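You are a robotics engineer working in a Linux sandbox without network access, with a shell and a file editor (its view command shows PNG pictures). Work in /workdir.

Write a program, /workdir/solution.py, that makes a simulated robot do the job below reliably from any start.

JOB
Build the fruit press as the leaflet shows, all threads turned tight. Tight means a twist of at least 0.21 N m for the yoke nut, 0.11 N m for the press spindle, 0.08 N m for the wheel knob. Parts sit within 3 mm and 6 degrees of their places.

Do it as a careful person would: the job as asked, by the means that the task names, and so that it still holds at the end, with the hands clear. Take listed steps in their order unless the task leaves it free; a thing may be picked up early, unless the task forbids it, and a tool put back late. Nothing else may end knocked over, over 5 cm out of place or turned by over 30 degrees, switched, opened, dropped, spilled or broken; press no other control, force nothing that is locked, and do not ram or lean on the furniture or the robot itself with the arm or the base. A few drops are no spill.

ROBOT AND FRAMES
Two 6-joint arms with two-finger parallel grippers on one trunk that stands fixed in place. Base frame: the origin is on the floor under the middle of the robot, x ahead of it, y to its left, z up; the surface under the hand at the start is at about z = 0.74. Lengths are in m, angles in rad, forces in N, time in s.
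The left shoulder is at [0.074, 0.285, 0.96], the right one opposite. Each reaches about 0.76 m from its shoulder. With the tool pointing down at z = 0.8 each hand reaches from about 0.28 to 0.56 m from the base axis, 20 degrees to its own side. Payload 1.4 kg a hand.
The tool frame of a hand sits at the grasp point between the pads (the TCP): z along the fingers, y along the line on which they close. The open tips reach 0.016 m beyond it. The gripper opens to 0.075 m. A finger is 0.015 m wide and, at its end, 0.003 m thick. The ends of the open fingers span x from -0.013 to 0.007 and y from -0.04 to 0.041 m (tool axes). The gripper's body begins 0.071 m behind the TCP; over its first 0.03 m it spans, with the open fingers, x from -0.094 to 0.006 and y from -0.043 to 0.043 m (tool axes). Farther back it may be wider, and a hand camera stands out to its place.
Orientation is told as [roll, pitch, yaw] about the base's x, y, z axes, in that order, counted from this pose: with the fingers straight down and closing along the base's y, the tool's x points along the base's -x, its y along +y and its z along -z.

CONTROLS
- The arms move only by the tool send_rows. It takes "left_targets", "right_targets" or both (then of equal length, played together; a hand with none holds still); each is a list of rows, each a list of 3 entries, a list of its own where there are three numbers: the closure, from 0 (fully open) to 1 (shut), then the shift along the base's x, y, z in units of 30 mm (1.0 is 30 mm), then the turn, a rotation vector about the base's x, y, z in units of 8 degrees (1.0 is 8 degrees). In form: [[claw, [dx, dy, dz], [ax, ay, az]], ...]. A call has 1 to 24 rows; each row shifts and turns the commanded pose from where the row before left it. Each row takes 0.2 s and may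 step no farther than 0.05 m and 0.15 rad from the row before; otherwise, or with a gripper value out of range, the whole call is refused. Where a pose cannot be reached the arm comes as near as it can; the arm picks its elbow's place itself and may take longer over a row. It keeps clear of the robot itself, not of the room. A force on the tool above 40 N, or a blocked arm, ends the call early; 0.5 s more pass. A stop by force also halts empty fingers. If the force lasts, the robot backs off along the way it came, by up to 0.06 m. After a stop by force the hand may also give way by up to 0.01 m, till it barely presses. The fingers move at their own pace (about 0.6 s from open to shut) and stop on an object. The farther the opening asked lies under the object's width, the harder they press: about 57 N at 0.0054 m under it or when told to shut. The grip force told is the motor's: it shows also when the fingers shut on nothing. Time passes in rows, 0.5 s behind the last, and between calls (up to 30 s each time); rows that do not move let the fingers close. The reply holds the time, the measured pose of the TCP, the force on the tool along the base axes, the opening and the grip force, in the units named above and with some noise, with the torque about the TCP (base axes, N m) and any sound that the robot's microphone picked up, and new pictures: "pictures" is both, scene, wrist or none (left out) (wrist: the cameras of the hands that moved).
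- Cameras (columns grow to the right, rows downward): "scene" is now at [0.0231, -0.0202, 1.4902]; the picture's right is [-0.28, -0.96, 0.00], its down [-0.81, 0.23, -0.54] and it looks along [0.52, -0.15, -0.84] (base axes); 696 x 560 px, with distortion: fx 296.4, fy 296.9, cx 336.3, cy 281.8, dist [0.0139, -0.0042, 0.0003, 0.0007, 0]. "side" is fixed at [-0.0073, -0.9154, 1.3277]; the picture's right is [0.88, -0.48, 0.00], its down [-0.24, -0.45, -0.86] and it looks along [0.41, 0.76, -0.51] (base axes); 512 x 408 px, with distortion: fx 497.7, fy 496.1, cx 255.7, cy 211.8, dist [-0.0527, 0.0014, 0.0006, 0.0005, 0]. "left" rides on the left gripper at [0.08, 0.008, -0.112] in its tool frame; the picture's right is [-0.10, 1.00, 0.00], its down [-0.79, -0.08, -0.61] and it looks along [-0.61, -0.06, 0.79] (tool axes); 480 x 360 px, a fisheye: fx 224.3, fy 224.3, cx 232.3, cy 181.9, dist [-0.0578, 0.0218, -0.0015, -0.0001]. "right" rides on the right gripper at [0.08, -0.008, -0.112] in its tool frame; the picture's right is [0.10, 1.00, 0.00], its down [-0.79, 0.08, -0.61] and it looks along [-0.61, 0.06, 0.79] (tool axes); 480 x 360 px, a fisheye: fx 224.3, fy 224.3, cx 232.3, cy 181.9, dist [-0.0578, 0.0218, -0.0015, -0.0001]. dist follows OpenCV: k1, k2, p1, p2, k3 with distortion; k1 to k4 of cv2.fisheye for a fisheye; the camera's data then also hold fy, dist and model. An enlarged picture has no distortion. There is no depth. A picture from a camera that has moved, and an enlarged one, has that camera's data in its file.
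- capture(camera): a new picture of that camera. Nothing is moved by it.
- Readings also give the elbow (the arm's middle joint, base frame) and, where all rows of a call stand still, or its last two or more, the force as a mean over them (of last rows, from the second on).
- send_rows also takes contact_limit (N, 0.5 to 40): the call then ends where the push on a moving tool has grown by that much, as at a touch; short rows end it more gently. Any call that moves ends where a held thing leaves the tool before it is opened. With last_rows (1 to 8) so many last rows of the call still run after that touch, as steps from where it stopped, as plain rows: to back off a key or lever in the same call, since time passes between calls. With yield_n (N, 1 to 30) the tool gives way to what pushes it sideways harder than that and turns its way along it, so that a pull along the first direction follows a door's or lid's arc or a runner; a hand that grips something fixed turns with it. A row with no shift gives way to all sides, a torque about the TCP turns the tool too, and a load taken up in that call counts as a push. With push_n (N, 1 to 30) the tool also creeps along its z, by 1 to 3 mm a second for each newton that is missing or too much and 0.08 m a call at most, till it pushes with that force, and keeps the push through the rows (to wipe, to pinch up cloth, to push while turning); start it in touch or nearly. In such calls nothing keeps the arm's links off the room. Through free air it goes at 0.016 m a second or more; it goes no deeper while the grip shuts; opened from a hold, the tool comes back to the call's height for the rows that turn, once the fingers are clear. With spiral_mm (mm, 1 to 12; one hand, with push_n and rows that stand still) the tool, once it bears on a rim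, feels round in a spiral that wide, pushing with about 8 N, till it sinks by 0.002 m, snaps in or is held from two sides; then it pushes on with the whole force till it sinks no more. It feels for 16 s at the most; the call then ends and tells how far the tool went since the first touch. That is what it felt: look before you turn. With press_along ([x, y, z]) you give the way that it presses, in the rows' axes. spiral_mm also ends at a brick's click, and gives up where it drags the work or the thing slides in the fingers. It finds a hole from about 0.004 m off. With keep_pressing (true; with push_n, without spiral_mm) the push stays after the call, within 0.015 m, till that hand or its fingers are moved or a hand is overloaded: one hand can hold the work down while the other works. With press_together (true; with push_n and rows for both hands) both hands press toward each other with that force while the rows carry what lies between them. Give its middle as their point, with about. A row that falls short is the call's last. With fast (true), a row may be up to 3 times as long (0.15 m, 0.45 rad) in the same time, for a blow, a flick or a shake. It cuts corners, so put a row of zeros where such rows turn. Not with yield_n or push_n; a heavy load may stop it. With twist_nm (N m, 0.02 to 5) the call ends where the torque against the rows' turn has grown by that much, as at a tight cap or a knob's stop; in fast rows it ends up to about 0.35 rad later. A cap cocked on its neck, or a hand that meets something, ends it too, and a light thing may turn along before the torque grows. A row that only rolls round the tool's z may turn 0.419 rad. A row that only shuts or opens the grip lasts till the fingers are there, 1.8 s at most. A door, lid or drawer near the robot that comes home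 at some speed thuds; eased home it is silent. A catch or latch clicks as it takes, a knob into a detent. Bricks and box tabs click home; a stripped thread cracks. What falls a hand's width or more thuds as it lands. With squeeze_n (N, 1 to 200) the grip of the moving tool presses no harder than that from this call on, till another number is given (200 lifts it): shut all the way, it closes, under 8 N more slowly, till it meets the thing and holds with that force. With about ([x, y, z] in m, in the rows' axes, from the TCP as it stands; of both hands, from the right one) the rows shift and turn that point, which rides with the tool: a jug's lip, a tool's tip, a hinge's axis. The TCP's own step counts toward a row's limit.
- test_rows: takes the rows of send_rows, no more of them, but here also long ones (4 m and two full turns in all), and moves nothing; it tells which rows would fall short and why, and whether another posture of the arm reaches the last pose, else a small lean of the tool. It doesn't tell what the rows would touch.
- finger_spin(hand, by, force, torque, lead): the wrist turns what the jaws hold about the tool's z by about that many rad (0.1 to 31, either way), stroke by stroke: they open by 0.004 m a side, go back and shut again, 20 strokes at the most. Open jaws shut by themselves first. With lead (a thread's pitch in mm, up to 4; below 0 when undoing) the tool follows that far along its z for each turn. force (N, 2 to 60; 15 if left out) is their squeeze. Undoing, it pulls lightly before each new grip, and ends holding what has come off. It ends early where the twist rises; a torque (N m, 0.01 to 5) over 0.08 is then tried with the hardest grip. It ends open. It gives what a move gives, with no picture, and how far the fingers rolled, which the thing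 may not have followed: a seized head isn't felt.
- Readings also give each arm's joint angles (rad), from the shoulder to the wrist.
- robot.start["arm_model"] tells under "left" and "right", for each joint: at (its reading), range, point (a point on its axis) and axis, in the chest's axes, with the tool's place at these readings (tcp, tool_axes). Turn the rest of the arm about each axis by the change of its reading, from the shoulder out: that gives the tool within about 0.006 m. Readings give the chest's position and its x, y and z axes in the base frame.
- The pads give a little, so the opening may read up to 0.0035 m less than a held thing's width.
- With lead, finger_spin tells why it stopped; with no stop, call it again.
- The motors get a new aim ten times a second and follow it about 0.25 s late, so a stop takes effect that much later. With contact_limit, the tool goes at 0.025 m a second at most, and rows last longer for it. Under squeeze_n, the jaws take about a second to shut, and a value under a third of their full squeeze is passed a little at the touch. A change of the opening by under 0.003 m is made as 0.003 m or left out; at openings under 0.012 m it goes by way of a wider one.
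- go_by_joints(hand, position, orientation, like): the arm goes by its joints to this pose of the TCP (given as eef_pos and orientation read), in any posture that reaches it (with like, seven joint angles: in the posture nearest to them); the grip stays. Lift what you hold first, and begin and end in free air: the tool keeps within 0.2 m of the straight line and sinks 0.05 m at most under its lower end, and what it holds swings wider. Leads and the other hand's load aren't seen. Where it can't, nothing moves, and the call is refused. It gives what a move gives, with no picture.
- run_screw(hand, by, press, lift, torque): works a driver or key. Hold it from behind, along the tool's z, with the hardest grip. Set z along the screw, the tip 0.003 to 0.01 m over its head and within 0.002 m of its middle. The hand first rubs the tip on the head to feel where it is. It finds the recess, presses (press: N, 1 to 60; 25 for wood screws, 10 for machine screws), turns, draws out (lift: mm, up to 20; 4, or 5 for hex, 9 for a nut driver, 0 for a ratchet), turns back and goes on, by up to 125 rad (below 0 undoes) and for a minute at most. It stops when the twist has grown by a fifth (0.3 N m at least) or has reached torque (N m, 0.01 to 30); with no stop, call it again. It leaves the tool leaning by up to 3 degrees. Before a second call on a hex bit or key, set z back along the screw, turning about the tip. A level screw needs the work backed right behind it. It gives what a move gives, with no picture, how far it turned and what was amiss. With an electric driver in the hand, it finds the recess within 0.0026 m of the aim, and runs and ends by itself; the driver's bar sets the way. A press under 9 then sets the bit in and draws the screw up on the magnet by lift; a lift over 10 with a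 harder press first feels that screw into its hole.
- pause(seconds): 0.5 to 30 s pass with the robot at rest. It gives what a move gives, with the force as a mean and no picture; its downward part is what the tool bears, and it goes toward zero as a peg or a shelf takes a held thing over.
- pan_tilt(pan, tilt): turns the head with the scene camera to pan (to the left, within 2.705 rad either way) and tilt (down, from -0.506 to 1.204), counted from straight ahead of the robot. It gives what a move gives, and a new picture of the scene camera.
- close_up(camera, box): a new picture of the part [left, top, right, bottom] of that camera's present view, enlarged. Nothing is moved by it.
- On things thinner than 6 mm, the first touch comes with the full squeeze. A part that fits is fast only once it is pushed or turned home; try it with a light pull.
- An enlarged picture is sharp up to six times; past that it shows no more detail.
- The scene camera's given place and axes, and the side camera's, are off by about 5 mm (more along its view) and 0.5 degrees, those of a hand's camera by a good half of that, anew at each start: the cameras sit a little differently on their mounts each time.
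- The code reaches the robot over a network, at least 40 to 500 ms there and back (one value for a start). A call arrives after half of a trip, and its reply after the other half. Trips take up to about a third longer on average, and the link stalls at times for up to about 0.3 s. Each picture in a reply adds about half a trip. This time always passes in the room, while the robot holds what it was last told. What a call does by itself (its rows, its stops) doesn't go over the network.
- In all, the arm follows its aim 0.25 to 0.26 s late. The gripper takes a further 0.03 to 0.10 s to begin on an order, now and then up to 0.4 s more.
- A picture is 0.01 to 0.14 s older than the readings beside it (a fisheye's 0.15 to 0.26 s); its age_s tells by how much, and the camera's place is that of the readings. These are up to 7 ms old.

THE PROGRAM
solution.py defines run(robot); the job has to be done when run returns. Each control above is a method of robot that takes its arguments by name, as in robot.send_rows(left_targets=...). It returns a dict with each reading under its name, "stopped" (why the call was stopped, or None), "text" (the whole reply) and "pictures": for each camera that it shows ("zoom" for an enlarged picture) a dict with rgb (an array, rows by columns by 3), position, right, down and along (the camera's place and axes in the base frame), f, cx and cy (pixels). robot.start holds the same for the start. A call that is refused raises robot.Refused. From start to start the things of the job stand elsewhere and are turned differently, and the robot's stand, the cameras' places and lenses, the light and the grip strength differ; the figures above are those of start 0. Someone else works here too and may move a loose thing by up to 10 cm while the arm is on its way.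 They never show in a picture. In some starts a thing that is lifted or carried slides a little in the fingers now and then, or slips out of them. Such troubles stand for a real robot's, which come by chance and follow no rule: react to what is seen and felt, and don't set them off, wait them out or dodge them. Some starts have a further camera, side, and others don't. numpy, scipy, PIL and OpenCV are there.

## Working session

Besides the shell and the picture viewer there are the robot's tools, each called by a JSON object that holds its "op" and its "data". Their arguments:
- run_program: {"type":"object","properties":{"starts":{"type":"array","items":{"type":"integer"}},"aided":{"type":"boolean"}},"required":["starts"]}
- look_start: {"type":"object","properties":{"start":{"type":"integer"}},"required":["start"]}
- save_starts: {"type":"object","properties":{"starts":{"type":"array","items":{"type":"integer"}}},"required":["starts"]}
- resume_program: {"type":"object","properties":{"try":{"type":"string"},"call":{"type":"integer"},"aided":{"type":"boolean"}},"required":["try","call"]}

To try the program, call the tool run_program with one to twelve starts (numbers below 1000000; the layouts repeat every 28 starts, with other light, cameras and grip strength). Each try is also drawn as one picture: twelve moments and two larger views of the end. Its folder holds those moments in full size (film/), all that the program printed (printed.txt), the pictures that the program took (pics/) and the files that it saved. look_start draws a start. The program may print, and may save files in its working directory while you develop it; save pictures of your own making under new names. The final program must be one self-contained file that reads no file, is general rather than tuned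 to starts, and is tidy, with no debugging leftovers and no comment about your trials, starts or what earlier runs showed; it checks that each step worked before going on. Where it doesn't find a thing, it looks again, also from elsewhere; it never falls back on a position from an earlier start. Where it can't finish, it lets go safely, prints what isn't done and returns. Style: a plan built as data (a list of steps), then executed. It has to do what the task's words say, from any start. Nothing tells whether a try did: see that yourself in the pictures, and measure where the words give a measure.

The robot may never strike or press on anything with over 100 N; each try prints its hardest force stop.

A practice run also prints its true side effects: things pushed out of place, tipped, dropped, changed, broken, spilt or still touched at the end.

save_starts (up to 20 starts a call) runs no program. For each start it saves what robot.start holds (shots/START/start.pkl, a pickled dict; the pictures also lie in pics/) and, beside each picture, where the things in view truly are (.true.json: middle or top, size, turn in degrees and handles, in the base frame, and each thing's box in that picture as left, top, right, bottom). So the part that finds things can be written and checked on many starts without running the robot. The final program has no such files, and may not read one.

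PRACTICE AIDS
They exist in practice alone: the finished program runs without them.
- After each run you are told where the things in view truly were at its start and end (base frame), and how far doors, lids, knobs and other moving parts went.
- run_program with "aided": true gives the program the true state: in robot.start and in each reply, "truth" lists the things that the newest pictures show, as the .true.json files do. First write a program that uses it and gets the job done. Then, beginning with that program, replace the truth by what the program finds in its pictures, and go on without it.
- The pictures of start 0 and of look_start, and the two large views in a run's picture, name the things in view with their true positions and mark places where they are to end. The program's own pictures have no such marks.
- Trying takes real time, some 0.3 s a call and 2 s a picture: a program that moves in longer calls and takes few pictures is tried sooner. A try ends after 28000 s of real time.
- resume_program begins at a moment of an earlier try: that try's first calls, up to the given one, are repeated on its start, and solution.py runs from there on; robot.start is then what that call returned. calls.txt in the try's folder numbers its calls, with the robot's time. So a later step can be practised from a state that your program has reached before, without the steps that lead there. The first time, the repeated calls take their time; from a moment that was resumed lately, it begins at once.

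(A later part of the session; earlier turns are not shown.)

```bash
cd /workdir; cat src/i_planner.py
```

```text
# ---------------------------------------------------------------- planning moves

@dataclass
class Thread:
    torque: float               # N m that count as tight
    travel: float               # from where it starts to where it is tight
    pitch: float


@dataclass(eq=False)
class Place:
    """Where a thing is to go."""
    support: Thing              # None for the table
    local: np.ndarray           # the pose there
    gates: tuple = ()           # where the thing enters something on its way down: height over the place, and play
    thread: Thread = None

    @property
    def pose(self):
        return self.support.pose @ self.local if self.support else self.local

    @property
    def slack(self):
        play = min([play for _, play in self.gates], default=0) / MM
        if self.thread:
            return doubt((0.4, 0.4, 2), (0.7, 0.7, 2))
        return doubt((play / 2, play / 2, 0.4), (1.5, 1.5, 1)) if self.support else ON_TABLE

    @property
    def entry(self):
        """Where the thing is set down; a threaded one goes on from there by turning."""
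        return raised(self.pose, self.thread.travel if self.thread else 0)


@dataclass
class Grasp:
    arm: Arm
    pose: np.ndarray            # of the hand
    turn: float                 # of the pinch about the thing's z, a multiple of its fold
    width: float                # of the thing between the pads
    opening: float              # of the fingers on their way in and out
    gap: float                  # the room that they have then
    cost: float
    firm: bool                  # or a makeshift


@dataclass
class Move:
    take: Grasp
    give: Grasp
    place: Place
    cost: float

    @property
    def fold(self):
        """How the thing will be turned in its place."""
        return at(R=rz(self.give.turn - self.take.turn))


def cheapest(options):
    return min(filter(None, options), key=lambda option: option.cost, default=None)


def turned_about(T, centre, angle):
    """The pose T, turned about the upright through the centre."""
    return pose(centre, rz(angle)) @ pose(-centre) @ T


class Planner:
    TILTS = np.arange(-180, 180, 10) * DEG                  # of the hand on a thing, about the closing line
    GAPS = ((10 * MM, 0.0), (6 * MM, 0.4), (3.5 * MM, 1.5))     # and their costs
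    TRAVEL_HEIGHTS = (0.11, 0.05)                           # of an empty hand, and of a load
    LEAST_ROOM, MOST_LEAN, SPARE_HEIGHT, HANDOVER_COST = 0.03, 72 * DEG, 0.016, 3.0
    TUCKED = np.array([-0.15, 1.2, 1.35, 0.0])              # the joints between azimuth and roll
    BENDING, WELL_BENT = np.array([0, -0.5, 1, -0.5, 0, 0]), 0.8    # how the elbow bends under a steady hand, and how far

    def __init__(self, world, arms):
        self.world, self.arms = world, arms
        self.whim, self.chance = 0.0, np.random.default_rng(0)      # after a mishap, whim makes it try another way

    @staticmethod
    def arm_clear(arm, joints, terrain):
        elbow, knuckle, wrist = chain(arm.hand, joints)[1][2:5]
        return terrain.clear(np.vstack([np.linspace(elbow, knuckle, 7)[2:], wrist]), 45)

    def hand_fits(self, arm, T, opening, terrain):
        tips, rest = hand_clouds(opening)
        return (terrain.clear(apply(T, tips), 2, 0.5) and terrain.clear(apply(T, rest), 4, 2)
                and self.arm_clear(arm, arm.joints_for(T), terrain))

    @staticmethod
    def rise(points, terrain, margin=8):
        """How far the points have to be lifted to be clear of everything."""
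        return max(0.0, margin * MM - terrain.above(points, margin).min())

    def headroom(self, arm, T, cloud, terrain):
        """How high over T the hand is well clear of everything, as far as it reaches."""
        heights = np.linspace(0, self.rise(apply(T, cloud), terrain, 15), 24)
        room = joint_room(arm.joints_for(np.array([raised(T, height) for height in heights])))
        return heights[np.argmax(np.r_[room[1:], -1] < 0.02)]

    @staticmethod
    def holding(arm, T, grasp):
        """The pose of the hand at which the thing in it is at T; a round thing may be turned any way."""
        turn = 0 if arm.held.kind.looks else yaw_of(inv(T) @ grasp.pose @ arm.hold)
        return T @ at(R=rz(turn)) @ inv(arm.hold)

    def sweep(self, arm, T, centre, way, limit=3.3):
        """How far the hand can turn from T about the upright through the centre, that way round."""
        angles = np.arange(0.1, limit, 0.1)
        room = joint_room(arm.joints_for(np.array([turned_about(T, centre, way * angle) for angle in angles])))
        return 0.1 * np.argmax(np.r_[room, -1] < self.LEAST_ROOM)

    @functools.lru_cache(maxsize=32)
    def styles(self, kind):
        """The ways to hold a thing: the hand's pose on it, the width between the pads, and 0 or a makeshift's cost."""
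        return tuple(zip(*((frame @ at(R=rz(flip) @ ry(-tilt)) @ pose(-PAD), width,
                            (index >= len(kind.pinches)) * (1 + 0.15 * index))
                           for index, (frame, width) in enumerate(kind.pinches + kind.makeshifts)
                           for flip in ((0, np.pi) if kind.looks else (0,)) for tilt in self.TILTS)))

    def grasps(self, kind, T, terrain, rise, threaded=False, only=None):
        """For each arm and way to hold a thing at T, the best grasp from which the hand can rise that far."""
        holds, widths, penalties = self.styles(kind)
        poses = T @ np.array(around(kind.folds, at()))[:, None] @ np.array(holds)
        folds, styles = np.nonzero(poses[..., 2, 2] > np.cos(self.MOST_LEAN))
        poses, found = poses[folds, styles], {}
        for arm in self.arms:
            joints = arm.joints_for(poses)
            room, spare = (np.minimum(joint_room(joints), joint_room(arm.joints_for(pose(UP * height) @ poses)))
                           for height in (rise, rise + self.SPARE_HEIGHT))
            leans = (np.arccos(poses[:, 2, 2].clip(max=1)) / (25 * DEG)) ** 2
            costs = 3 * leans if threaded else leans + 0.1 * joints[:, 5] ** 2
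            costs += sum(0.15 / (free.clip(0, 0.5) + 0.05) for free in (room, spare)) + np.array(penalties)[styles]
            costs += self.whim * self.chance.random(costs.shape)
            for index in sorted(np.flatnonzero(room > self.LEAST_ROOM), key=costs.item):
                hand, cost, style = poses[index], costs[index], styles[index]
                best, width = found.get((arm, style)), widths[style]
                if (best and best.cost <= cost) or (only is not None and (arm, style) not in only):
                    continue
                if threaded:
                    stroke = self.sweep(arm, hand, T[:3, 3], -1)
                    cost += 3.3 - stroke if stroke >= 1.2 else np.inf
                for gap, more in self.GAPS:
                    turn, opening = 2 * np.pi * folds[index] / kind.folds, width + 2 * gap
                    if cost + more < (best.cost if best else np.inf) and self.hand_fits(arm, hand, opening, terrain):
                        found[arm, style] = Grasp(arm, hand, turn, width, opening, gap, cost + more, not penalties[style])
                        break
        return found

    def grasps_at(self, thing, T, without, threaded=False, only=None):
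        """The grasps on a thing at T, given the terrain without it."""
        shape = thing.kind.shape
        rise = self.rise(apply(T, shape.skin), without)
        return self.grasps(thing.kind, T, Terrain(without.heights, [(shape, T)]), rise, threaded, only)

    def turning_grasp(self, thing):
        grasp = cheapest(self.grasps_at(thing, thing.pose, self.world.terrain([thing]), True).values())
        if not grasp:
            raise Failed(f'no hand gets at the {thing.name}')
        return grasp

    @staticmethod
    def pair(takes, gives, place):
        return cheapest(Move(take, gives[key], place, take.cost + gives[key].cost)
                        for key, take in takes.items() if key in gives)

    def stops(self, thing, without, spacing=0.045, R=np.eye(3)):
        """Free places where a thing can lie for a while, turned by R."""
        shape, spots = thing.kind.shape, ground_grid(spacing)
        spots = spots[self.world.room_around(spots) > 0.05]
        turns = np.arange(8 if abs(R[2, 2]) < 0.9 else 4 if thing.kind.folds == 2 else 1) * np.pi / 4
        rest, skin = shape.lying(R), shape.skin[::3]
        places = [Place(None, flat(x, y, turn) @ rest) for x, y, _ in spots for turn in turns]
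        places = [place for place in places if without.clear(apply(place.pose, skin), 18, -1)
                  and self.world.room_around(apply(place.pose, skin)).min() > 0.025]
        homes = [home for home in self.world.homes(thing) if without.clear(apply(home.pose, shape.skin * 0.8), 0, -3)]
        return homes * int(R[2, 2] > 0.9) + places

    def stopovers(self, thing, without, first, last):
        """Groups of stops on a thing's way from the first arm to the last; each group may lead on to those before it."""
        def handy_for(arms, R=np.eye(3)):
            return sorted(self.stops(thing, without, R=R), key=lambda stop: (stop.support is None) * 0.1 + max(
                abs(norm(stop.pose[:2, 3] - SHOULDER[arm.hand][:2]) - 0.36) for arm in arms))
        yield handy_for([first, last])[:16]
        for R in thing.kind.rests if tilt_of(thing.pose) > 20 * DEG else ():
            yield handy_for([first], R)[:48]
        yield handy_for([first])[:50]

    def choose_end(self, stave):
        """Of a stave that lies, either end may become the top: takes the one that is easier to get at."""
        def cost(T):
            takes = self.grasps_at(stave, T, without).values()
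            return min([take.cost + (tilt_of(inv(T) @ take.pose) / (25 * DEG)) ** 2 for take in takes], default=np.inf)
        without = self.world.terrain([stave])
        stave.local = min(stave.local, stave.local @ at(z=STAVE_LENGTH, R=ry(np.pi)), key=cost)

    def move(self, thing, places):
        """The next move that brings a thing to one of the places, straight or by a stop where it is taken anew; or None."""
        if thing.kind is STAVE and not thing.support:
            self.choose_end(thing)
        without = self.world.terrain([thing])
        takes = self.grasps_at(thing, thing.pose, without)
        gives = {place: {key: grasp for key, grasp in self.grasps_at(thing, place.entry, without, bool(place.thread)).items()
                         if grasp.firm} for place in places}
        ends = [grasp for grasps in gives.values() for grasp in grasps.values()]
        if not ends:
            raise Failed(f'no hand gets at the place of the {thing.name}')
        if not takes:
            return None
        best = cheapest(self.pair(takes, gives[place], place) for place in places)
        take, give = cheapest(takes.values()), cheapest(ends)
        if best and best.cost < take.cost + give.cost + self.HANDOVER_COST + 1.5:
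            return best
        onward = [(grasps, 0.0) for grasps in gives.values()]       # grasps at a stop, and the cost of the way on
        for stops in self.stopovers(thing, without, take.arm, give.arm):
            for stop in stops:
                there = self.grasps_at(thing, stop.pose, without)
                rest = min([there[key].cost + grasps[key].cost + more for grasps, more in onward
                            for key in there.keys() & grasps.keys()], default=None)
                if rest is not None:
                    wobbly = thing.kind.topples and stop.support is None and tilt_of(stop.pose) < 20 * DEG
                    onward.append((there, rest + self.HANDOVER_COST + 12 * wobbly))
                    if first := self.pair(takes, there, stop):
                        first.cost += onward[-1][1]
                        best = cheapest([best, first])
            if best:
                break
        return best

    def hooks(self, thing, way, terrain):
        """Ways to set the shut fingers behind an edge of a thing so that they can draw it that way, the best first."""
        shape, opening, gap, found = thing.kind.shape, 2 * MM, 4 * MM, []
        alone, (tips, rest) = Terrain(0 * terrain.heights, [(shape, thing.pose)]), hand_clouds(opening)
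        spots = thing.middle - np.outer(np.arange(-shape.radius, shape.radius + 0.04, MM), way)
        for arm, roll, lean in itertools.product(self.arms, (0, 90 * DEG, -90 * DEG), np.arange(0, 66, 4) * DEG):
            R = rz(bearing(thing.middle - SHOULDER[arm.hand])) @ ry(-lean) @ rz(roll)
            if lean > 30 * DEG and way @ heading(bearing(SHOULDER[arm.hand] - thing.middle)) < 0.9:
                continue
            ends = tips @ R.T
            starts = spots - ends[ends[:, 2] < ends[:, 2].min() + 0.5 * MM].mean(0)
            rises = -alone.above(starts[:, None] + np.vstack([tips, rest[rest[:, 2] < 0.03]]) @ R.T, 0).min(1)
            depths = np.maximum.accumulate(rises) - rises
            for depth in np.array([9, 6, 4, 2.5, 1.5]) * MM:
                first = np.argmax(depths >= depth)
                if not first or first + 3 >= len(spots):
                    continue
                T = pose(starts[first + (3 if depth > 3 * MM else 0)] + UP * rises[first], R)
                joints = arm.joints_for(np.array([T, raised(T, depth + self.SPARE_HEIGHT)]))
                room = joint_room(joints).min()
                if room > 0 and terrain.clear(apply(T, rest), 2, 0) and self.arm_clear(arm, joints[0], terrain):
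                    cost = (lean / (25 * DEG)) ** 2 + 30 * MM / depth + 0.3 / (min(room, 0.5) + 0.05)
                    found.append(Grasp(arm, T, 0, 0, opening, gap, cost + self.whim * self.chance.random(), False))
        return sorted(found, key=lambda hook: hook.cost)

    def rake(self, thing):
        """A hook and a shift that draw a thing over the table to where it is easier to take."""
        def trouble(shift):
            takes = self.grasps_at(thing, shifted(thing.pose, shift), without).values()
            return min([take.cost + 3 * (not take.firm) for take in takes], default=50) + 25 * norm(shift)

        def passes(hook, shift):
            return all(joint_room(hook.arm.joints_for(T)) > 0 and self.hand_fits(hook.arm, T, hook.opening, without)
                       for T in (shifted(hook.pose, share * shift) for share in shares))
        without, skin = self.world.terrain([thing]), apply(thing.pose, thing.kind.shape.skin[::3])
        homeward = bearing(min((shoulder - thing.middle for shoulder in SHOULDER.values()), key=norm))
        options, shares = [], np.linspace(0, 1, 6)
        for aside in np.r_[15, -15, -150:181:30] * DEG if skin[:, 2].max() < TABLE_Z + 0.03 else ():
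            hooks = self.hooks(thing, heading(homeward + aside), self.world.terrain())[:12]
            for shift in np.outer((0.025, 0.05, 0.075, 0.1), heading(homeward + aside)):
                if (self.world.room_around(thing.middle + shift) < min(0.03, self.world.room_around(thing.middle))
                        or not all(without.clear(skin + share * shift, 2, -2) for share in shares[1:])):
                    break
                hook = next((hook for hook in hooks if passes(hook, shift)), None)
                options += [(trouble(shift) + hook.cost + 3 * abs(aside), hook, shift)] if hook else []
        if not options:
            raise Failed(f'no hand gets the {thing.name} to its place')
        return min(options, key=lambda option: option[0])[1:]

    def move_aside(self, thing, keep_free, goal):
        """A move that takes a thing off the ground that these shapes cover, to where it is handy for the goal."""
        without = self.world.terrain([thing])
        takes = self.grasps_at(thing, thing.pose, without)
        shoulder = min(SHOULDER.values(), key=lambda shoulder: norm(shoulder - goal))
        stops = sorted(self.stops(thing, Terrain(without.heights, keep_free), 0.025),
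                       key=lambda stop: abs(norm(stop.pose[:2, 3] - shoulder[:2]) - 0.33)
                       + 0.3 * norm(stop.pose[:3, 3] - thing.pose[:3, 3]))
        after = Terrain(without.heights, keep_free[-1:])
        for stop in stops:
            move = self.pair(takes, self.grasps_at(thing, stop.pose, after, only=takes), stop)
            if move and move.cost < cheapest(takes.values()).cost + 4:
                return move
        raise Failed(f'there is no room for the {thing.name}')

    def site(self):
        """Where to pull the base so that the hands reach over it, and what lies in the way."""
        world = self.world
        start, outline = world.base.pose, apply(world.base.pose, BASE.shape.cloud(8 * MM)) * [1, 1, 0] + UP * TABLE_Z
        near_rack = min(HANDS, key=lambda hand: norm(SHOULDER[hand] - world.rack.middle))
        loose = [thing for thing in world.located([world.base, world.rack, world.holder])]
        fixed = world.terrain([world.base, *loose], walls=False)
        skins = {thing: apply(thing.pose, thing.kind.shape.skin[::3]) * [1, 1, 0] + UP * TABLE_Z for thing in loose}
        footprint = Terrain(0 * world.floor, [(BASE.shape, start)])

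        def reach_cost(point):
            away = {hand: norm(point[:2] - SHOULDER[hand][:2]) for hand in HANDS}
            return 40 * max(0, min(away.values()) - 0.385) + 15 * max(0, away[near_rack] - 0.41)
        best = (reach_cost(start[:3, 3]) - 0.4, start, [])
        for angle in yaw_of(start) + np.r_[30:151:5, 210:331:5] * DEG:
            in_way = set()
            for shift in np.outer(np.arange(0.01, 0.3, 0.01), heading(angle)):
                if world.room_around(start[:3, 3] + shift) < 0.07 or not fixed.clear(outline + shift, 15, -1):
                    break
                in_way |= {thing for thing in loose if not footprint.clear(skins[thing] - shift, 15, -1)}
                cost = reach_cost(start[:3, 3] + shift) + 2 * norm(shift) + sum(
                    0.1 + 10 * thing.kind.shape.radius for thing in in_way)
                if cost < best[0]:
                    best = (cost, shifted(start, shift), [thing for thing in loose if thing in in_way])
        return best[1:]

    def pull(self, goal):
        """A grasp on the base's rim, on the side toward the goal."""
        base, terrain = self.world.base, self.world.terrain()
        shift = goal[:3, 3] - base.pose[:3, 3]
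        options = []
        for pinch_place in itertools.product(BASE.pinches, around(2, at())):
            (frame, width), side = pinch_place
            askew = abs(wrap(bearing(apply(base.pose @ side, frame[:3, 3]) - base.pose[:3, 3]) - bearing(shift)))
            if askew < 16 * DEG:
                rim = Kind('rim', BASE.shape, (), 1, 1, ((side @ frame, width),))
                ends = self.grasps(rim, goal, self.world.terrain([base], [(BASE.shape, goal)]), 0.03)
                move = self.pair(self.grasps(rim, base.pose, terrain, 0.03), ends, None)
                options += [(move.cost + 10 * askew, move.take)] if move else []
        if not options:
            raise Failed('no hand gets at the rim of the press base')
        return min(options, key=lambda option: option[0])[1]

    def outlook(self, arm, point, side=0.0):
        """A pose well over everything from which the hand's camera looks at the point, turned about that far aside."""
        terrain, cloud = self.world.terrain(), np.vstack(hand_clouds(WIDEST))
        turns = sorted(np.arange(-180, 180, 20) * DEG, key=lambda turn: abs(turn - side))
        for turn, height, tilt in itertools.product(turns, (0.22, 0.17, 0.26), (0, 20 * DEG, -20 * DEG)):
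            R = rz(bearing(point - SHOULDER[arm.hand]) + turn) @ ry(-tilt)
            ray = R @ arm.mount[:3, 2]
            T = pose(point + ray * height / ray[2], R)
            joints = arm.joints_for(T)
            if (joint_room(joints) > 0.1 and terrain.clear(apply(T, cloud), 45 if arm.calibration.looks < 2 else 20)
                    and self.arm_clear(arm, joints, terrain)):
                return T
        return None

    def route(self, arm, T, opening=None):
        """Joint angles that lead to T: straight up, across above everything, and straight down."""
        terrain, begin = self.world.terrain(), arm.calibration.pose_at(arm.target)
        cloud = arm.cloud(opening)
        if joint_room(arm.joints_for(T)) < -0.03:
            raise Failed(f'the {arm.hand} arm does not reach that far')
        far = norm(T[:2, 3] - begin[:2, 3]) > 0.05

        def upward(end, cloud, margin, spare):
            points = apply(end, cloud)
            needed = self.rise(points, terrain, margin)
            wanted = max(needed + spare, far * (TABLE_Z + self.TRAVEL_HEIGHTS[bool(arm.held)] - points[:, 2].min()))
            line = np.array(arm.line_up(end, wanted, 2 * MM))
            heights = np.array([arm.calibration.pose_at(joints)[2, 3] for joints in line]) - end[2, 3]
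            height = heights[(joint_room(line) > 0.08) | (heights < needed + MM)].max()
            return arm.line_up(end, max(height - 0.1 * MM, 0), 0.02) if height >= needed - 2 * MM else None

        def across(corners, margin):
            path = []
            for a, b in zip(corners, corners[1:]):
                ends = [forward(arm.hand, joints) for joints in (a, (a + b) / 2, b)]
                steps = [twist_of(inv(A) @ B) for A, B in zip(ends, ends[1:])]
                count = int(sum(max(norm(step[:3]) / 0.042, norm(step[3:]) / 0.13) for step in steps)) + 1
                fine = np.linspace(a, b, 3 * count + 1)[1:] if norm(b - a) else []
                if not all(terrain.clear(apply(arm.calibration.pose_at(joints), cloud), margin, margin - 2)
                           and self.arm_clear(arm, joints, terrain) for joints in fine):
                    return None
                path += list(fine[2::3])
            return path

        for margin, spare in itertools.product((15, 8, 3), (0.0, 0.05, 0.11, 0.2)):
            up, down = upward(begin, arm.cloud(), margin, spare), upward(T, cloud, margin, spare)
            for share in (0, 0.2, 0.4, 0.7, 1) if up and down else ():
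                corners = [end + self.BENDING * far * max(0, self.WELL_BENT - end[2]) for end in (up[-1], down[-1])]
                corners = [end + share * (np.r_[end[0], self.TUCKED, end[5]] - end) for end in corners]
                path = across([up[-1], *corners, down[-1]], margin)
                if path is not None:
                    return up[1:], path + down[::-1] * (len(down) > 1 or not path)
        raise Failed(f'the {arm.hand} arm finds no clear way')
```

```bash
cd /workdir; cat src/h_arm.py; cat src/c_parts.py
```

```text
# ---------------------------------------------------------------- the hand

PAD = np.array([0.5, 0, -10]) * MM      # the middle of the pads
WIDEST = 75 * MM
FINGER_SECTIONS = ((-16, 4, 2.8), (0, 17, 5), (12, 29, 8), (30, 47, 14), (70, 95, 26))     # z, back edge, thickness
FINGER_OUTLINE = np.array([(35, 0, 28), (25.1, 0, 14), (17.8, 0, 2), (9.2, 0, -8), (4, 0, -13.6), (-7, 0, -13.6),
                           (-7, 2.7, -13.6), (-7, 3.7, -8), (-7, 5, -1), (-7, 6.2, 6), (-7, 7.7, 14), (-7, 11.9, 24)])


def finger_shape(side):
    return Shape([hull([(x, side * y, z) for z, back, thickness in pair for x in (-7, back) for y in (0, thickness)])
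                  for pair in zip(FINGER_SECTIONS, FINGER_SECTIONS[1:])])


FINGERS = {side: finger_shape(side) for side in (-1, 1)}
FINGER_TIPS = {side: Shape(FINGERS[side].solids[:1]).cloud(2.5 * MM) for side in (-1, 1)}
FINGER_BACKS = {side: Shape(FINGERS[side].solids[1:]).cloud(6 * MM) for side in (-1, 1)}
PALM = Shape([prism(rectangle(100, 86), 70, 101, place=at(44), show=''), prism(30, 101, 190, place=at(44), show='')])
PALM_CLOUD = np.vstack([PALM.cloud(9 * MM), Shape([prism(rectangle(34, 44), 108, 140, place=at(-86))]).cloud(7 * MM)])


def hand_clouds(opening):
    """Points on the fingertips, and on the rest of the hand."""
    tips, backs = (np.vstack([cloud[side] + [0, side * opening / 2, 0] for side in cloud])
                   for cloud in (FINGER_TIPS, FINGER_BACKS))
    return tips, np.vstack([backs, PALM_CLOUD])


# ---------------------------------------------------------------- an arm

class Calibration:
    """Where a hand truly is at given motor angles: a Kalman filter on the arm's errors, fed by the hand's camera."""
    OFFSET, PLAY, SCALE, DRIFT, STAND, TOOL = (slice(6 * k, 6 * k + 6) for k in range(6))
    MIDDLE, PIVOT = np.array([0, 0.3, 1.5, 1.2, 0, 0]), pose((0.45, -0.1, TABLE_Z))
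    WANDER = np.array([2, 2.5, 3, 4, 4, 4]) * 1e-3

    def __init__(self, hand):
        self.hand, self.last, self.looks = hand, self.MIDDLE, 0
        self.errors = np.zeros(36)
        self.errors[self.PLAY] = -0.004
        self.covariance = np.diag(np.r_[np.array([1.2, 1.2, 1.5, 2.5, 2.5, 2.5]) * DEG, [0.004] * 6, [0.008] * 6,
                                        self.WANDER, doubt((6, 6, 1.5), (0.1, 0.1, 0.5)), doubt(1, 0.3)] ** 2)

    def _stand(self):
        return self.PIVOT @ offset(self.errors[self.STAND]) @ inv(self.PIVOT)

    def _true(self, joints):
        e = self.errors
        return joints + e[self.OFFSET] + e[self.DRIFT] + e[self.SCALE] * (joints - self.MIDDLE)

    def pose_at(self, joints):
        return self._stand() @ forward(self.hand, self._true(joints)) @ offset(self.errors[self.TOOL])

    def joints_for(self, T):
        true = inverse(self.hand, inv(self._stand()) @ T @ inv(offset(self.errors[self.TOOL])))
        return true - (self._true(true) - true) / (1 + self.errors[self.SCALE])

    def freedom(self, motors, sides):
        """Readies the filter for a picture; gives how far the hand may be from where it is thought to be."""
        kept = np.ones(36)
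        kept[self.DRIFT] = 0.9 * np.exp(-norm(motors - self.last) / 0.6)
        self.errors, self.covariance, self.last = self.errors * kept, self.covariance * np.outer(kept, kept), motors
        self.covariance[self.DRIFT, self.DRIFT] += np.diag(self.WANDER ** 2 * (1 - kept[self.DRIFT] ** 2))
        joints = motors + self.errors[self.PLAY] * sides
        T = self.pose_at(joints)
        J = np.kron(np.eye(2), T[:3, :3].T) @ jacobian(self.hand, self._true(joints))
        self._rates = np.hstack([J, J * sides, J * (joints - self.MIDDLE), J, adjoint(inv(T) @ self.PIVOT), np.eye(6)])
        return Freedom(T, np.linalg.cholesky(self._rates @ self.covariance @ self._rates.T
                                             + np.diag(doubt(0.1, 0.03) ** 2)))

    def learn(self, sides, free, amounts, covariance):
        """Takes in the fit of the freedom that was given out last."""
        gain = self.covariance @ self._rates.T @ inv(free.spread).T
        seen = free.motion(amounts) @ free.pivot
        for _ in range(2):
            miss = twist_of(inv(self.pose_at(self.last + self.errors[self.PLAY] * sides)) @ seen)
            self.errors = self.errors + gain @ np.linalg.solve(free.spread, miss)
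        self.covariance = self.covariance - gain @ (np.eye(6) - covariance) @ gain.T
        self.looks += 1


class Blocked(Failed):
    """A move ended early."""


class FellShort(Blocked):
    """The arm could not follow the way that it was told."""


class Arm:
    """Moves one arm. Friction and play make each joint trail its command on the side it last moved from."""
    FRICTION = np.array([5, 15, 12, 9, 7, 7]) * 1e-3        # rad
    STIFFNESS = np.array([80, 80, 80, 10, 10, 10])          # N m / rad
    BACK_OFF = np.array([6, 8, 8, 10, 10, 10]) * 1e-3       # rad

    def __init__(self, robot, hand):
        self.robot, self.hand, self.calibration = robot, hand, Calibration(hand)
        self.sides, self.closure, self.parked, self.mount_known = np.zeros(6), 0.0, False, False
        self.held = self.held_width = None      # the thing in the hand, and its width between the pads
        self.hold = self.first_hold = None      # its pose in the hand: as last seen, and as it was taken
        self.take(robot.start)
        self.target = self.farthest = self.joints
        self.aim = self.unladen_aim = forward(hand, self.motors)        # the command, with and without a load's sag
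        self.lens = View(robot.start['pictures'][hand])
        self.mount = inv(self.aim) @ self.lens.pose

    def take(self, reply):
        roll, pitch, yaw = reply[f'{self.hand}_orientation']
        self.motors = inverse(self.hand, pose(reply[f'{self.hand}_eef_pos'], rz(yaw) @ ry(pitch) @ rx(roll)))
        self.opening = reply[f'{self.hand}_width']
        self.force, self.moment = (np.array(reply[f'{self.hand}_{name}']) for name in ('force', 'moment'))
        return reply

    @property
    def play(self):
        return self.calibration.errors[Calibration.PLAY]

    @property
    def joints(self):
        return self.motors + self.play * self.sides

    @property
    def pose(self):
        return self.calibration.pose_at(self.joints)

    @property
    def emptied(self):
        """Whether the thing that it held has slipped out."""
        return self.held is not None and self.opening < self.held_width - 4.5 * MM

    def joints_for(self, T):
        return self.calibration.joints_for(T)

    def _rows(self, command, fast):
        """The rows from the present aim to the pose at these motor angles."""
        goal = forward(self.hand, np.clip(command, JOINT_LOW - [0, 0, 0.1, 0, 0, 0], JOINT_HIGH))
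        shift, turn = goal[:3, 3] - self.aim[:3, 3], rlog(goal[:3, :3] @ self.aim[:3, :3].T)
        count = int(max(norm(shift) / 0.0495, norm(turn) / 0.149) / (3 if fast else 1)) + 1
        self.aim, self.unladen_aim = goal, pose(self.unladen_aim[:3, 3] + shift, rexp(turn) @ self.unladen_aim[:3, :3])
        return [[self.closure, (shift / count / 0.03).tolist(), (turn / count / (8 * DEG)).tolist()]] * count

    def _command(self, joints, lead=0.0):
        return joints + (self.FRICTION - self.play) * self.sides + lead

    def lead_for(self, joints, force):
        """How far the commands have to lead these joint angles for the hand to push with that force."""
        return jacobian(self.hand, joints)[:3].T @ force / self.STIFFNESS

    def _send(self, rows, lead=0.0, **options):
        for first in range(0, len(rows), 24):
            reply = self.take(self.robot.send_rows(**{f'{self.hand}_targets': rows[first:first + 24]}, **options))
            if reply['stopped'] or 'out of reach' in reply['text']:
                goal = self.calibration.pose_at(self.target)
                self.resume(1.0, 0.0 if reply['stopped'] else lead)
                self.unladen_aim = self.aim
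                if reply['stopped']:
                    self.take(self.robot.pause(seconds=1))
                    raise Blocked(f"the {self.hand} arm {reply['stopped']}")
                if self.miss(goal) > 0.015 or np.any(lead):
                    raise FellShort(f'the {self.hand} arm falls short')
                return

    def resume(self, share, lead=0.0):
        """After a move through free air: takes the place where the arm came to rest as that of its command."""
        self.aim = blend(self.aim, forward(self.hand, self._command(self.joints, lead)), share)
        self.target = self.farthest = self.joints
        if not self.held:
            self.unladen_aim = self.aim

    def relax(self):
        """Stays in place, but neither pushes nor bears a load any longer."""
        self.aim, self.target, self.farthest = self.unladen_aim, self.joints, self.joints
        self.follow([self.joints])

    def _rest(self):
        return [self.closure, [0, 0, 0], [0, 0, 0]]

    def follow(self, path, exact=True, lead=0.0, still=0, jaws=None, **options):
        """Goes through these joint angles, after setting the jaws. lead is added to the commands, to bear a force."""
        rows, self.parked = [], False
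        if jaws is not None:
            self.set_opening(jaws)
            rows.append(self._rest())
        for joints in path:
            sides = np.where((joints - self.farthest) * self.sides < -0.002, -self.sides, self.sides)
            sides = np.where(sides == 0, np.sign(joints - self.target), sides)
            self.farthest = np.where((joints - self.farthest) * sides > 0, joints, self.farthest)
            turned, self.sides = (sides != self.sides).any(), sides
            if turned and exact:
                rows += self._rows(self._command(self.target, lead), options.get('fast'))
            rows += self._rows(self._command(joints, lead), options.get('fast'))
            self.target = joints
        self._send(rows + [self._rest()] * still, lead=lead, **options)

    def straight(self, T, step=0.02, start=()):
        """The joint angles along a straight way to T from the last target, or from the end of the path start."""
        start = self.calibration.pose_at([self.target, *start][-1])
        twist = twist_of(inv(start) @ T)
        count = int(max(norm(twist[:3]) / step, norm(twist[3:]) / 0.1)) + 1
        path = self.joints_for(np.array([blend(start, T, (k + 1) / count) for k in range(count)]))
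        if joint_room(path[-1]) < -0.05:
            raise Failed(f'the {self.hand} arm does not reach that far')
        return list(path[joint_room(path) >= -0.05])

    def line_up(self, T, height, step):
        """The joint angles from T straight up by that height, or as far as the arm reaches."""
        heights = np.linspace(0, height, int(np.ceil(height / step - 1e-6)) + 1)
        line = self.joints_for(np.array([raised(T, z) for z in heights]))
        return list(line[:1 + np.argmax(np.r_[joint_room(line[1:]), -1] < 0)])

    def lift(self, height, step=8 * MM):
        self.follow(self.line_up(self.calibration.pose_at(self.target), max(height, 0), step)[1:], still=1)

    def run_up(self, T):
        """The last two steps to T, such that each joint arrives the way it will go on when the hand is lowered."""
        joints = self.joints_for(T)
        onward = self.joints_for(raised(T, -0.01)) - joints
        sides = np.where(np.abs(onward) > 0.002, np.sign(onward), [1, 1, 1, -1, -1, 1])
        return [joints - sides * self.BACK_OFF, joints]

    def miss(self, T):
        """How far the pads, and what they hold, are from where they would be with the hand at T."""
        points = np.vstack([PAD, apply(self.hold, self.held.kind.shape.skin[::9])]) if self.held else PAD[None]
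        return norm(apply(self.pose, points) - apply(T, points), axis=1).max()

    def arrive(self, path, T):
        """Goes along the path and on to T, which is in free air."""
        self.follow([*path, *self.run_up(T)], exact=False, still=1)
        self.resume(0.4 if self.miss(T) < 2.5 * MM else 0.8)

    def descent(self, T, height):
        """The joint angles from that height over T slowly down to T."""
        line = self.line_up(T, height, 3 * MM)
        return [self.run_up(self.calibration.pose_at(line[-1]))[0], *line[::-1]]

    def come_down(self, T, height=12 * MM):
        """Goes to that height over T, and from there down to T."""
        descent = self.descent(T, height)
        top, now = self.calibration.pose_at(descent[1]), self.calibration.pose_at(self.target)
        below = top[2, 3] - now[2, 3]
        way = self.line_up(now, below, max(6 * MM, below / 4))[1:] if below > 4 * MM else []
        self.follow([*way, *self.straight(top, start=way[-1:])[:-1], *descent], still=1)

    def settle(self, T, tolerance, tries=2):
        """Brings the hand to T, which is in free air, till it is within the tolerance."""
        for _ in range(tries):
            if self.miss(T) > tolerance:
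                self.come_down(T)
                self.resume(0.3 if self.miss(T) < 2.5 * MM else 0.7)

    def set_opening(self, opening):
        """Takes effect with the next move."""
        self.closure = float(np.clip(1 - opening / WIDEST, 0, 1))

    def jaws(self, opening):
        self.set_opening(opening)
        self._send([self._rest()])

    def cloud(self, opening=None):
        """Points all over the hand and what it holds."""
        held = [apply(self.hold, self.held.kind.shape.skin)] if self.held else []
        return np.vstack([*hand_clouds(opening or self.opening), *held])

    def screens(self):
        """The hand itself, which hides a part of its camera's view."""
        T = self.pose
        return [Item(PALM, T, rides=True)] + [Item(FINGERS[side], T @ pose((0, side * self.opening / 2, 0)), rides=True)
                                              for side in FINGERS]

    def picture(self, points, half):
        """A picture of the hand's camera: the whole, or an enlarged one of that many px around these points."""
        if points is None:
            view = View(self.robot.capture(camera=self.hand)['pictures'][self.hand])
        else:
            self.lens.pose = self.pose @ self.mount
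            pixels, room = self.lens.project(points), np.array([165, 150]) - half
            middle = np.clip((pixels.min(0) + pixels.max(0)) / 2, self.lens.centre - room, self.lens.centre + room)
            box = np.r_[middle - half, middle + half].tolist()
            view = View(self.robot.close_up(camera=self.hand, box=box)['pictures']['zoom'])
        view.pose = self.pose @ self.mount
        return view

    def find_fingers(self):
        """Measures how the camera sits on the hand, by the outline of the fingers."""
        self.jaws(0.07)
        view = self.picture(np.array([apply(self.pose, (0, side * 0.04, 0)) for side in FINGERS]), 80)
        outlines = [Item(Shape([wire((FINGER_OUTLINE + [0, self.opening / MM / 2, 0]) * [1, side, 1])]), self.pose)
                    for side in FINGERS]
        camera = freedom(view.pose, (2, 2, 3), 0.2)
        fit = Fit(view, outlines, camera).search()
        if min(item.match for item in outlines) > 0.55:
            self.mount, self.mount_known = inv(self.pose) @ fit.moved(camera) @ view.pose, True


# ---------------------------------------------------------------- the parts (mm)

POST_X, POST_SHOULDER, STUD_TOP, DISH_FLOOR = 94.2, 142.0, 172.0, 22.0
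SIEVE_FLOOR, SIEVE_TOP, STAVE_RING, STAVE_LENGTH = 3.0, 18.0, 50.0, 76.0
HOOP_SKIRT, BLOCK_TOP, CAP_SOCKET, CAP_HEIGHT, YOKE_TOP, BUSH_TOP = 12.0, 84.0, 13.5, 17.0, 16.0, 24.0
THREAD_FOOT, HEX_FOOT, HEX_TOP, SQUARE_TOP, SPINDLE_TOP, WHEEL_TOP = 33.5, 64.2, 82.5, 94.8, 108.0, 12.1
HUB_TOP, RACK_FLOOR, HOLDER_FLOOR, NUT_SEAT = 13.0, 8.0, 7.5, 156.5
NUT_LEAD_IN, SPINDLE_LEAD_IN, KNOB_LEAD_IN = 6.0, 3.7, 5.0

# log(red / green) and log(blue / green), less the table's; how far they may stray; how pale they may get
COLOURS = {'table': (0, 0, 0.12, 0), 'cream': (0.14, -0.23, 0.07, 0.7), 'steel': (0.12, -0.13, 0.05, 0.8),
           'green': (-0.42, -0.25, 0.2, 0.5), 'wood': (0.41, -0.52, 0.11, 0.55), 'brown': (0.42, -0.33, 0.12, 0.6),
           'copper': (0.62, -0.55, 0.14, 0.4), 'brass': (0.32, -1.1, 0.17, 0.35), 'red': (1.4, -0.3, 0.3, 0.45),
           'black': (0.1, -0.1, 0.12, 0.7)}


def around(count, place, phase=0.0):
    """Copies of a place, evenly turned about z."""
    return [at(R=rz(phase + 2 * np.pi * k / count)) @ place for k in range(count)]


def base_shape():
    """Which of its two like sides bears the spout is left open."""
    solids = [prism(79.8, 18.5, 33, 75.1, show='tT'), prism(75.1, 3, DISH_FLOOR, show='t')]
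    solids += [prism(rectangle(4.4, 11), DISH_FLOOR, 25.6, place=place, show='tb')
               for place in around(4, at(64.4), np.pi / 4)]
    for side in around(2, at()):
        solids += [prism(5, 0, 22, place=side @ at(0, -80, 17, rx(np.pi / 2)), show=''),
                   prism(rectangle(31.4, 28.5), 0, 20.8, place=side @ at(93.7), show='tb'),
                   prism(7.4, 20.8, POST_SHOULDER, place=side @ at(POST_X)),
                   prism(3.8, POST_SHOULDER, STUD_TOP, place=side @ at(POST_X), show='ts')]
    return Shape(solids)


def sieve_shape():
    side = np.array([[45.6, 12.4], [54.4, 12.4]])
    wedge = np.vstack([side, (side * [1, -1] @ rz(np.pi / 5)[:2, :2].T)[::-1]])
    walls = ((57.4, 55.9, SIEVE_TOP, 'tbsT'), (55.9, 54.4, 16.4, 'T'), (45.6, 44.1, 16.4, 'tb'), (44.1, 42.6, SIEVE_TOP, 'tTBS'))
    return Shape([prism(60.4, 0, SIEVE_FLOOR, show='t')]
                 + [prism(polygon(10, outer), SIEVE_FLOOR, top, polygon(10, inner), show=show)
                    for outer, inner, top, show in walls]
                 + [prism(wedge, SIEVE_FLOOR, 17, place=place, show='t') for place in around(10, at())])


def rack_shape():
    return Shape([prism(rectangle(95.7, 272.4), 0, RACK_FLOOR, show='b'),
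                  prism(rectangle(46.5, 272.4), RACK_FLOOR, 23.7, show='ts')]
                 + [prism(rectangle(14.9, 272.4), RACK_FLOOR, 23.7, place=place, show='ts')
                    for place in around(2, at(40.4))])


def yoke_shape():
    bar = prism(rectangle(214.3, 26), 0, YOKE_TOP)
    bar.mark(4.4, around(2, at(POST_X, z=YOKE_TOP)))
    return Shape([bar, prism(12.6, YOKE_TOP, BUSH_TOP, 8.8, show='tbsT')])


def spindle_shape():
    return Shape([prism(5.8, 0, THREAD_FOOT, show='bs'), prism(6.9, THREAD_FOOT, HEX_FOOT, show='s'),
                  prism(polygon(6, 10.8), HEX_FOOT, HEX_TOP), prism(rectangle(9, 9), HEX_TOP, SQUARE_TOP),
                  prism(2.4, SQUARE_TOP, SPINDLE_TOP)])


def wheel_shape():
    return Shape([prism(45.8, 0, WHEEL_TOP, 36.1), prism(rectangle(20, 20), 0, HUB_TOP, rectangle(10.2, 10.2))]
                 + [prism(rectangle(26.5, 7.2), 2.9, 9.5, place=place, show='tb') for place in around(4, at(23.2))])


def collared_shape(collar, collar_height, hole, *solids, evidence):
    """A round part whose underside has a collar around a hole."""
    foot = prism(collar, 0, collar_height)
    foot.mark(hole, [at()])
    return Shape([foot, *solids], evidence)


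def pinch(x, y, z, axis_deg, width):
    """A place for the pads: a frame between them whose y is the closing line, and the width there."""
    return at(x, y, z, rz((axis_deg - 90) * DEG)), width * MM


@dataclass(eq=False)
class Kind:
    """What is known of a part before it is seen."""
    name: str
    shape: Shape
    colours: tuple
    looks: int               # turns about z at which it looks the same; 0 where it is round
    folds: int               # turns about z at which it fits the hand and its place
    pinches: tuple = ()
    twins: int = 1           # further turns at which it looks much the same
    rests: tuple = ()        # how else than upright it may lie on the table
    makeshifts: tuple = ()   # pinches that only do for bringing it to where it is taken anew
    topples: bool = False    # whether it stands badly on the bare table
    leans: tuple = ()        # how it may lean on other things after a fall

    @property
    def flips(self):
        return any(R[2, 2] < -0.9 for R in self.rests)


ANY_WAY_UP = (ry(np.pi / 2), ry(np.pi))
BASE = Kind('base', base_shape(), ('cream', 'green', 'steel'), 2, 2,
            tuple(pinch(*77.5 * heading(angle * DEG)[:2], 31, angle, 4.7) for angle in range(30, 151, 10)), 2)
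SIEVE = Kind('sieve', sieve_shape(), ('steel',), 10, 10, (pinch(STAVE_RING, 0, 11, 0, 14.8), pinch(STAVE_RING, 0, 14, 0, 14.8)))
STAVE = Kind('stave', Shape([prism(rectangle(7.8, 23.6), 0, STAVE_LENGTH)], (0.48, 0.3)), ('wood',), 2, 2,
             (pinch(0, 0, 70, 0, 8),), rests=(ry(np.pi / 2), rx(np.pi / 2)),
             makeshifts=(*(pinch(x, 0, 68, 90, 23.6) for x in (0, 4, 6.5)), *(pinch(0, y, 68, 0, 8) for y in (8, 14))),
             topples=True, leans=tuple(turn(lean * DEG) for turn in (ry, rx) for lean in (72, 50, 25)))
HOOP = Kind('hoop', Shape([prism(polygon(10, 58.4), HOOP_SKIRT, 14.9, polygon(10, 45.6), show='tTB'),
                           prism(polygon(10, 58.4), 0, HOOP_SKIRT, polygon(10, 55), show='bs')]),
            ('steel',), 10, 10, (pinch(52.2, 0, 13, 0, 12.7),))
BLOCK = Kind('block', Shape([prism(40.1, 0, 13.5), prism(13.8, 13.5, BLOCK_TOP)]), ('wood',), 0, 24,
             (pinch(0, 0, 76, 0, 27.6),), rests=(ry(110.5 * DEG),))
CAP = Kind('cap', collared_shape(17.2, CAP_HEIGHT, 14.8, evidence=(0.48, 0.36)), ('copper',), 0, 24,
           (pinch(0, 0, 12, 0, 34.2),), rests=ANY_WAY_UP, makeshifts=(pinch(0, 0, 5, 0, 34.2),))
YOKE = Kind('yoke', yoke_shape(), ('green', 'brass'), 2, 2, (pinch(0, 0, 11, 90, 26),), rests=(rx(np.pi / 2),),
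            makeshifts=(*(pinch(0, 0, z, 0, 25.2) for z in (23, 26)), *(pinch(x, 0, 12, 90, 26) for x in (28, 45))))
NUT = Kind('nut', collared_shape(8.1, 4, 4.5, prism(14.4, 4, 15.4, 4.4, show='tbsT'), evidence=(0.41, 0.31)), ('brass',), 0, 24,
           (pinch(0, 0, 10.5, 0, 29.4),), rests=ANY_WAY_UP, makeshifts=(pinch(0, 0, 5, 0, 29.4),))
SPINDLE = Kind('spindle', spindle_shape(), ('steel',), 2, 6, (pinch(0, 0, 75, 0, 21.6),), 12, (ry(85.5 * DEG),),
               (pinch(0, 0, 75, 30, 23.5),), topples=True)
WHEEL = Kind('wheel', wheel_shape(), ('red',), 4, 4, (pinch(29, 29, 11, 45, 9.7),))
KNOB = Kind('knob', collared_shape(9, 2.3, 3, prism(12.9, 2.3, 14.6), prism(9.1, 13.6, 14.6, show='t'), evidence=(0.31, 0.23)),
            ('black',), 0, 24, (pinch(0, 0, 10.5, 0, 26.4),), rests=ANY_WAY_UP, makeshifts=(pinch(0, 0, 4.3, 0, 26.4),))
RACK = Kind('rack', rack_shape(), ('brown', 'wood'), 2, 2)
HOLDER = Kind('holder', Shape([prism(rectangle(59.2, 59.2), 0, HOLDER_FLOOR, show='tb'),
                               prism(15.7, HOLDER_FLOOR, 33.4, 6.4, show='tbsT')]), ('brown',), 4, 4)

LEAST_MATCH = {BASE: 0.45, RACK: 0.5, SIEVE: 0.5, HOOP: 0.6, BLOCK: 0.7, YOKE: 0.7, HOLDER: 0.5, WHEEL: 0.55, CAP: 0.78,
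               NUT: 0.62, KNOB: 0.72, STAVE: 0.7, SPINDLE: 0.6}      # share of edges that have to be in a picture
RACK_SLOTS = [at(row, 55 * k, RACK_FLOOR) for row in (-28.1, 28.1) for k in range(-2, 3)]
```

```bash
cd /workdir; cat solution.py; cat dev/xscrew2.py; cat src/k_plan.py
```

```text
import sys
sys.path.insert(0,'/workdir/dev')
from xscrew2 import *
from drop import *
def turn_over(job,t):
    P=job.planner
    for _ in range(5):
        if tilt_of(t.pose)>2.8: return
        wo=job.world.terrain([t]); takes=P.grasps_at(t,t.pose,wo); onward=[]; best=None
        for R,n in ((ANY_WAY_UP[1],3),(ANY_WAY_UP[0],24),(np.eye(3),3)):
            for s in sorted(P.stops(t,wo,R=R),key=lambda s:abs(norm(s.pose[:2,3]-SHOULDER['right'][:2])-.38)+.3*norm(s.pose[:3,3]-[.3,0,.74]))[:n]:
                there=P.grasps_at(t,s.pose,wo); rest=0 if n==3 and R[2,2]<0 else min([there[k].cost+g[k].cost+c+3 for g,c in onward for k in there.keys()&g.keys()],default=None)
                if rest is None: continue
                onward.append((there,rest)); m=P.pair(takes,there,s)
                if m: m.cost+=rest; best=cheapest([best,m])
        job.carry(t,best)
def upright(job,t):
    P=job.planner
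    for _ in range(6):
        try:
            if t.located and tilt_of(t.pose)<.3: return
            if not t.located: raise Missing(t)
            wo=job.world.terrain([t]); goal=min(P.stops(t,wo),key=lambda s:abs(norm(s.pose[:2,3]-SHOULDER['right'][:2])-.4)+.3*norm(s.pose[:3,3]-t.middle))
            m=P.move(t,[goal])
            job.carry(t,m) if m else job.rake(t,*P.rake(t))
        except Failed as e: job.recover(e)
def flips(job,plan):
    w=job.world
    try:
        job.rake(w.hoop,*job.planner.rake(w.hoop))
    except Failed as e: crash(); job.recover(e)
    for t in (w.knob,w.cap,w.nuts[0]):
        try:
            turn_over(job,t)
            log('NOTE forget',t.name,fmt(t.middle*1e3)); t.lose(t.middle); job.find_again()
            if t.located:
                g=cheapest(job.planner.grasps_at(t,t.pose,w.terrain([t])).values()); job.close_in(t,g); job.go(g.arm,raised(g.arm.pose,.06),None,False)
            upright(job,t)
        except Failed as e: crash(); job.recover(e)
def drops(job,plan):
    job.do(plan[0]); job.do(plan[1]); rows=[6,7,5,9,12]; seen=set()
    def inject(j,t,m):
        if t.kind is STAVE and t not in seen and m.place.support is j.world.sieve:
            seen.add(t)
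            if len(seen)%2 and rows: G['drop']=rows.pop(0)
    hook(Job,'carry',inject)
    job.do(plan[2])
def run(robot):
    try:
        job,_=begin(robot); plan=make_plan(job.world)
        try:
            if START()==3: flips(job,plan)
            elif START()==2: drops(job,plan)
            else:
                del plan[2:4]
                for step in plan: job.do(step)
        except Exception: crash()
        job.retire(); print([s.text for s in plan if job.left(s)])
    except Exception: crash()
from wrap import *
prod=Job.screw
def xs(job,thing,place,grasp,start):
    if thing.kind is not KNOB: return prod(job,thing,place,grasp,start)
    save('xscrew',(thing,place,grasp,start))
    arm=grasp.arm; axis=place.pose[:3,3]; first=thing.pose; h0=first[2,3]-axis[2]
    for d in range(3,22,3):
        arm.follow(arm.straight(raised(start,-d*MM),3*MM),still=1); h=arm.pose[2,3]-start[2,3]; log('AT probe',d,round(h*1e3,1))
        if -h<d*MM-6*MM: break
    h+=h0
    stroke=np.pi/3*min(3,job.planner.sweep(arm,start,axis,-1)//(np.pi/3)); log('AT stroke',stroke,'h',h)
    def path(a0,a1,z0,z1,step):
        n=int(abs(a1-a0)/step)+1
        return arm.joints_for(np.array([raised(turned_about(start,axis,-a),z-h0) for a,z in zip(np.linspace(a0,a1,n+1)[1:],np.linspace(z0,z1,n+1)[1:])]))
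    def ang(): return wrap(yaw_of(start@inv(arm.pose))-1.5)+1.5
    def where(t):
        log('AT',t,f'h {(arm.pose[2,3]-start[2,3]+h0)*1e3:.1f} yaw {np.degrees(ang()):.1f} M {arm.moment[2]:.2f} F',fmt(arm.force,0),f'w {arm.opening*1e3:.1f}')
        assert abs(arm.opening-grasp.width)<5*MM,'lost'
    behind=0; dz=(1.5 if thing.kind is SPINDLE else .6)*MM*stroke/np.pi
    for k in range(36):
        press=3*MM*(k<3)
        arm.jaws(0); where(f'grip {k}')
        try: arm.follow(path(0,stroke,h-press,h-dz-press,.14),exact=False,twist_nm=1.5*place.thread.torque); where(f'turned {k}')
        except Blocked:
            where('blocked'); a=ang(); a0=a; n=0
            while a<stroke+.1 and n<30:
                arm.follow(path(a,a+.035,h-dz*a/stroke,h-dz*a/stroke,.06),exact=False,still=2); a+=.035; n+=1; where(f'a {a:.2f}')
                if abs(arm.moment[2])>(.4 if thing.kind is SPINDLE else 1.2) or 'crack' in G['last']['text']:
                    thing.tight=True; break
            if thing.tight:
                thing.put(raised(turned_about(first,axis,-ang()-behind),h-h0),place.support,doubt((.4,.4,2),(.7,.7,45 if thing.kind is SPINDLE else 2))); save('tight',(thing,place,grasp,start)); return
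        behind+=stroke; h-=dz
        start=raised(start,grasp.pose[2,3]-start[2,3]); T=raised(start,h-h0); arm.follow([*path(stroke,0,h+6*MM,h+6*MM,.41)[:-1],*arm.descent(T,6*MM)],exact=False,fast=True,jaws=grasp.opening,still=1); arm.settle(T,3*MM)
        thing.put(raised(turned_about(first,axis,-behind),h-h0),place.support,doubt((.2,.2,1.5),(.4,.4,4)))
        job.look(arm,[thing],apply(thing.pose,thing.kind.shape.skin))
        if thing.shown: h=thing.pose[2,3]-axis[2]
        log('AT seen',k,thing.shown,round(h*1e3,1))
        assert h>-12*MM
    raise KeyError('never tight')
Job.screw=xs


# ---------------------------------------------------------------- the plan

@dataclass
class Step:
    text: str
    things: list
    places: list                # each thing goes to one of these that is still free; with none, to within reach


def make_plan(world):
    """The steps of the leaflet, in its order."""
    def places(support, poses, gates_mm, thread=None):
        return [Place(support, local, tuple(np.array(gates_mm) * MM), thread) for local in poses]
    base, sieve, spindle = world.base, world.sieve, world.spindle
    pocket_depth, cap_top = SIEVE_TOP - SIEVE_FLOOR, DISH_FLOOR + SIEVE_FLOOR + BLOCK_TOP - CAP_SOCKET + CAP_HEIGHT
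    pockets = places(sieve, around(10, at(STAVE_RING, z=SIEVE_FLOOR)), [(STAVE_LENGTH, 4), (pocket_depth, 1)])
    studs = places(base, around(2, at(POST_X, z=NUT_SEAT)), [(NUT_LEAD_IN, 1.2)],
                   Thread(0.21, (STUD_TOP - NUT_LEAD_IN - NUT_SEAT) * MM, 1.5 * MM))
    spindle_thread = Thread(0.11, (POST_SHOULDER + BUSH_TOP - THREAD_FOOT - SPINDLE_LEAD_IN - cap_top) * MM, 4 * MM)
    knob_thread = Thread(0.08, (SPINDLE_TOP - KNOB_LEAD_IN - HEX_TOP - HUB_TOP) * MM, 1.5 * MM)
    return [
        Step('stand the base where the hands reach over it', [base], []),
        Step('lay the sieve in the dish', [sieve], places(base, [at(z=DISH_FLOOR)], [(4.1, 1.5)])),
        Step('stand the ten staves in the pockets', world.staves, pockets),
        Step('set the hoop over the staves', [world.hoop],
             places(sieve, [at(z=SIEVE_FLOOR + STAVE_LENGTH - HOOP_SKIRT)], [(HOOP_SKIRT, 1.5)])),
        Step('lower the block into the basket', [world.block],
             places(sieve, [at(z=SIEVE_FLOOR)], [(STAVE_LENGTH + 3, 3), (pocket_depth, 2.5)])),
        Step('set the cap on the block', [world.cap],
             places(world.block, [at(z=BLOCK_TOP - CAP_SOCKET)], [(CAP_SOCKET, 1)])),
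        Step('lay the yoke on the posts', [world.yoke],
             places(base, [at(z=POST_SHOULDER)], [(STUD_TOP - POST_SHOULDER, 0.6)])),
        Step('screw the two nuts tight', world.nuts, studs),
        Step('screw the spindle down tight', [spindle],
             places(base, [at(z=cap_top)], [(THREAD_FOOT + SPINDLE_LEAD_IN, 1)], spindle_thread)),
        Step('set the wheel on the spindle', [world.wheel],
             places(spindle, [at(z=HEX_TOP)], [(SPINDLE_TOP - HEX_TOP, 2.5), (SQUARE_TOP - HEX_TOP, 0.6)])),
        Step('screw the knob tight', [world.knob],
             places(spindle, [at(z=HEX_TOP + HUB_TOP)], [(KNOB_LEAD_IN, 1.2)], knob_thread))]


def run(robot):
    job = Job(robot)
    plan = make_plan(job.world)
    try:
        job.prepare()
        for step in plan:
            job.do(step)
    except (Failed, robot.Refused) as trouble:
        print(f'Stopped: {trouble}.')
    job.retire()
    undone = [step.text for step in plan if job.left(step)]
    print('Not done: ' + '; '.join(undone) if undone else 'The press is built.')
```

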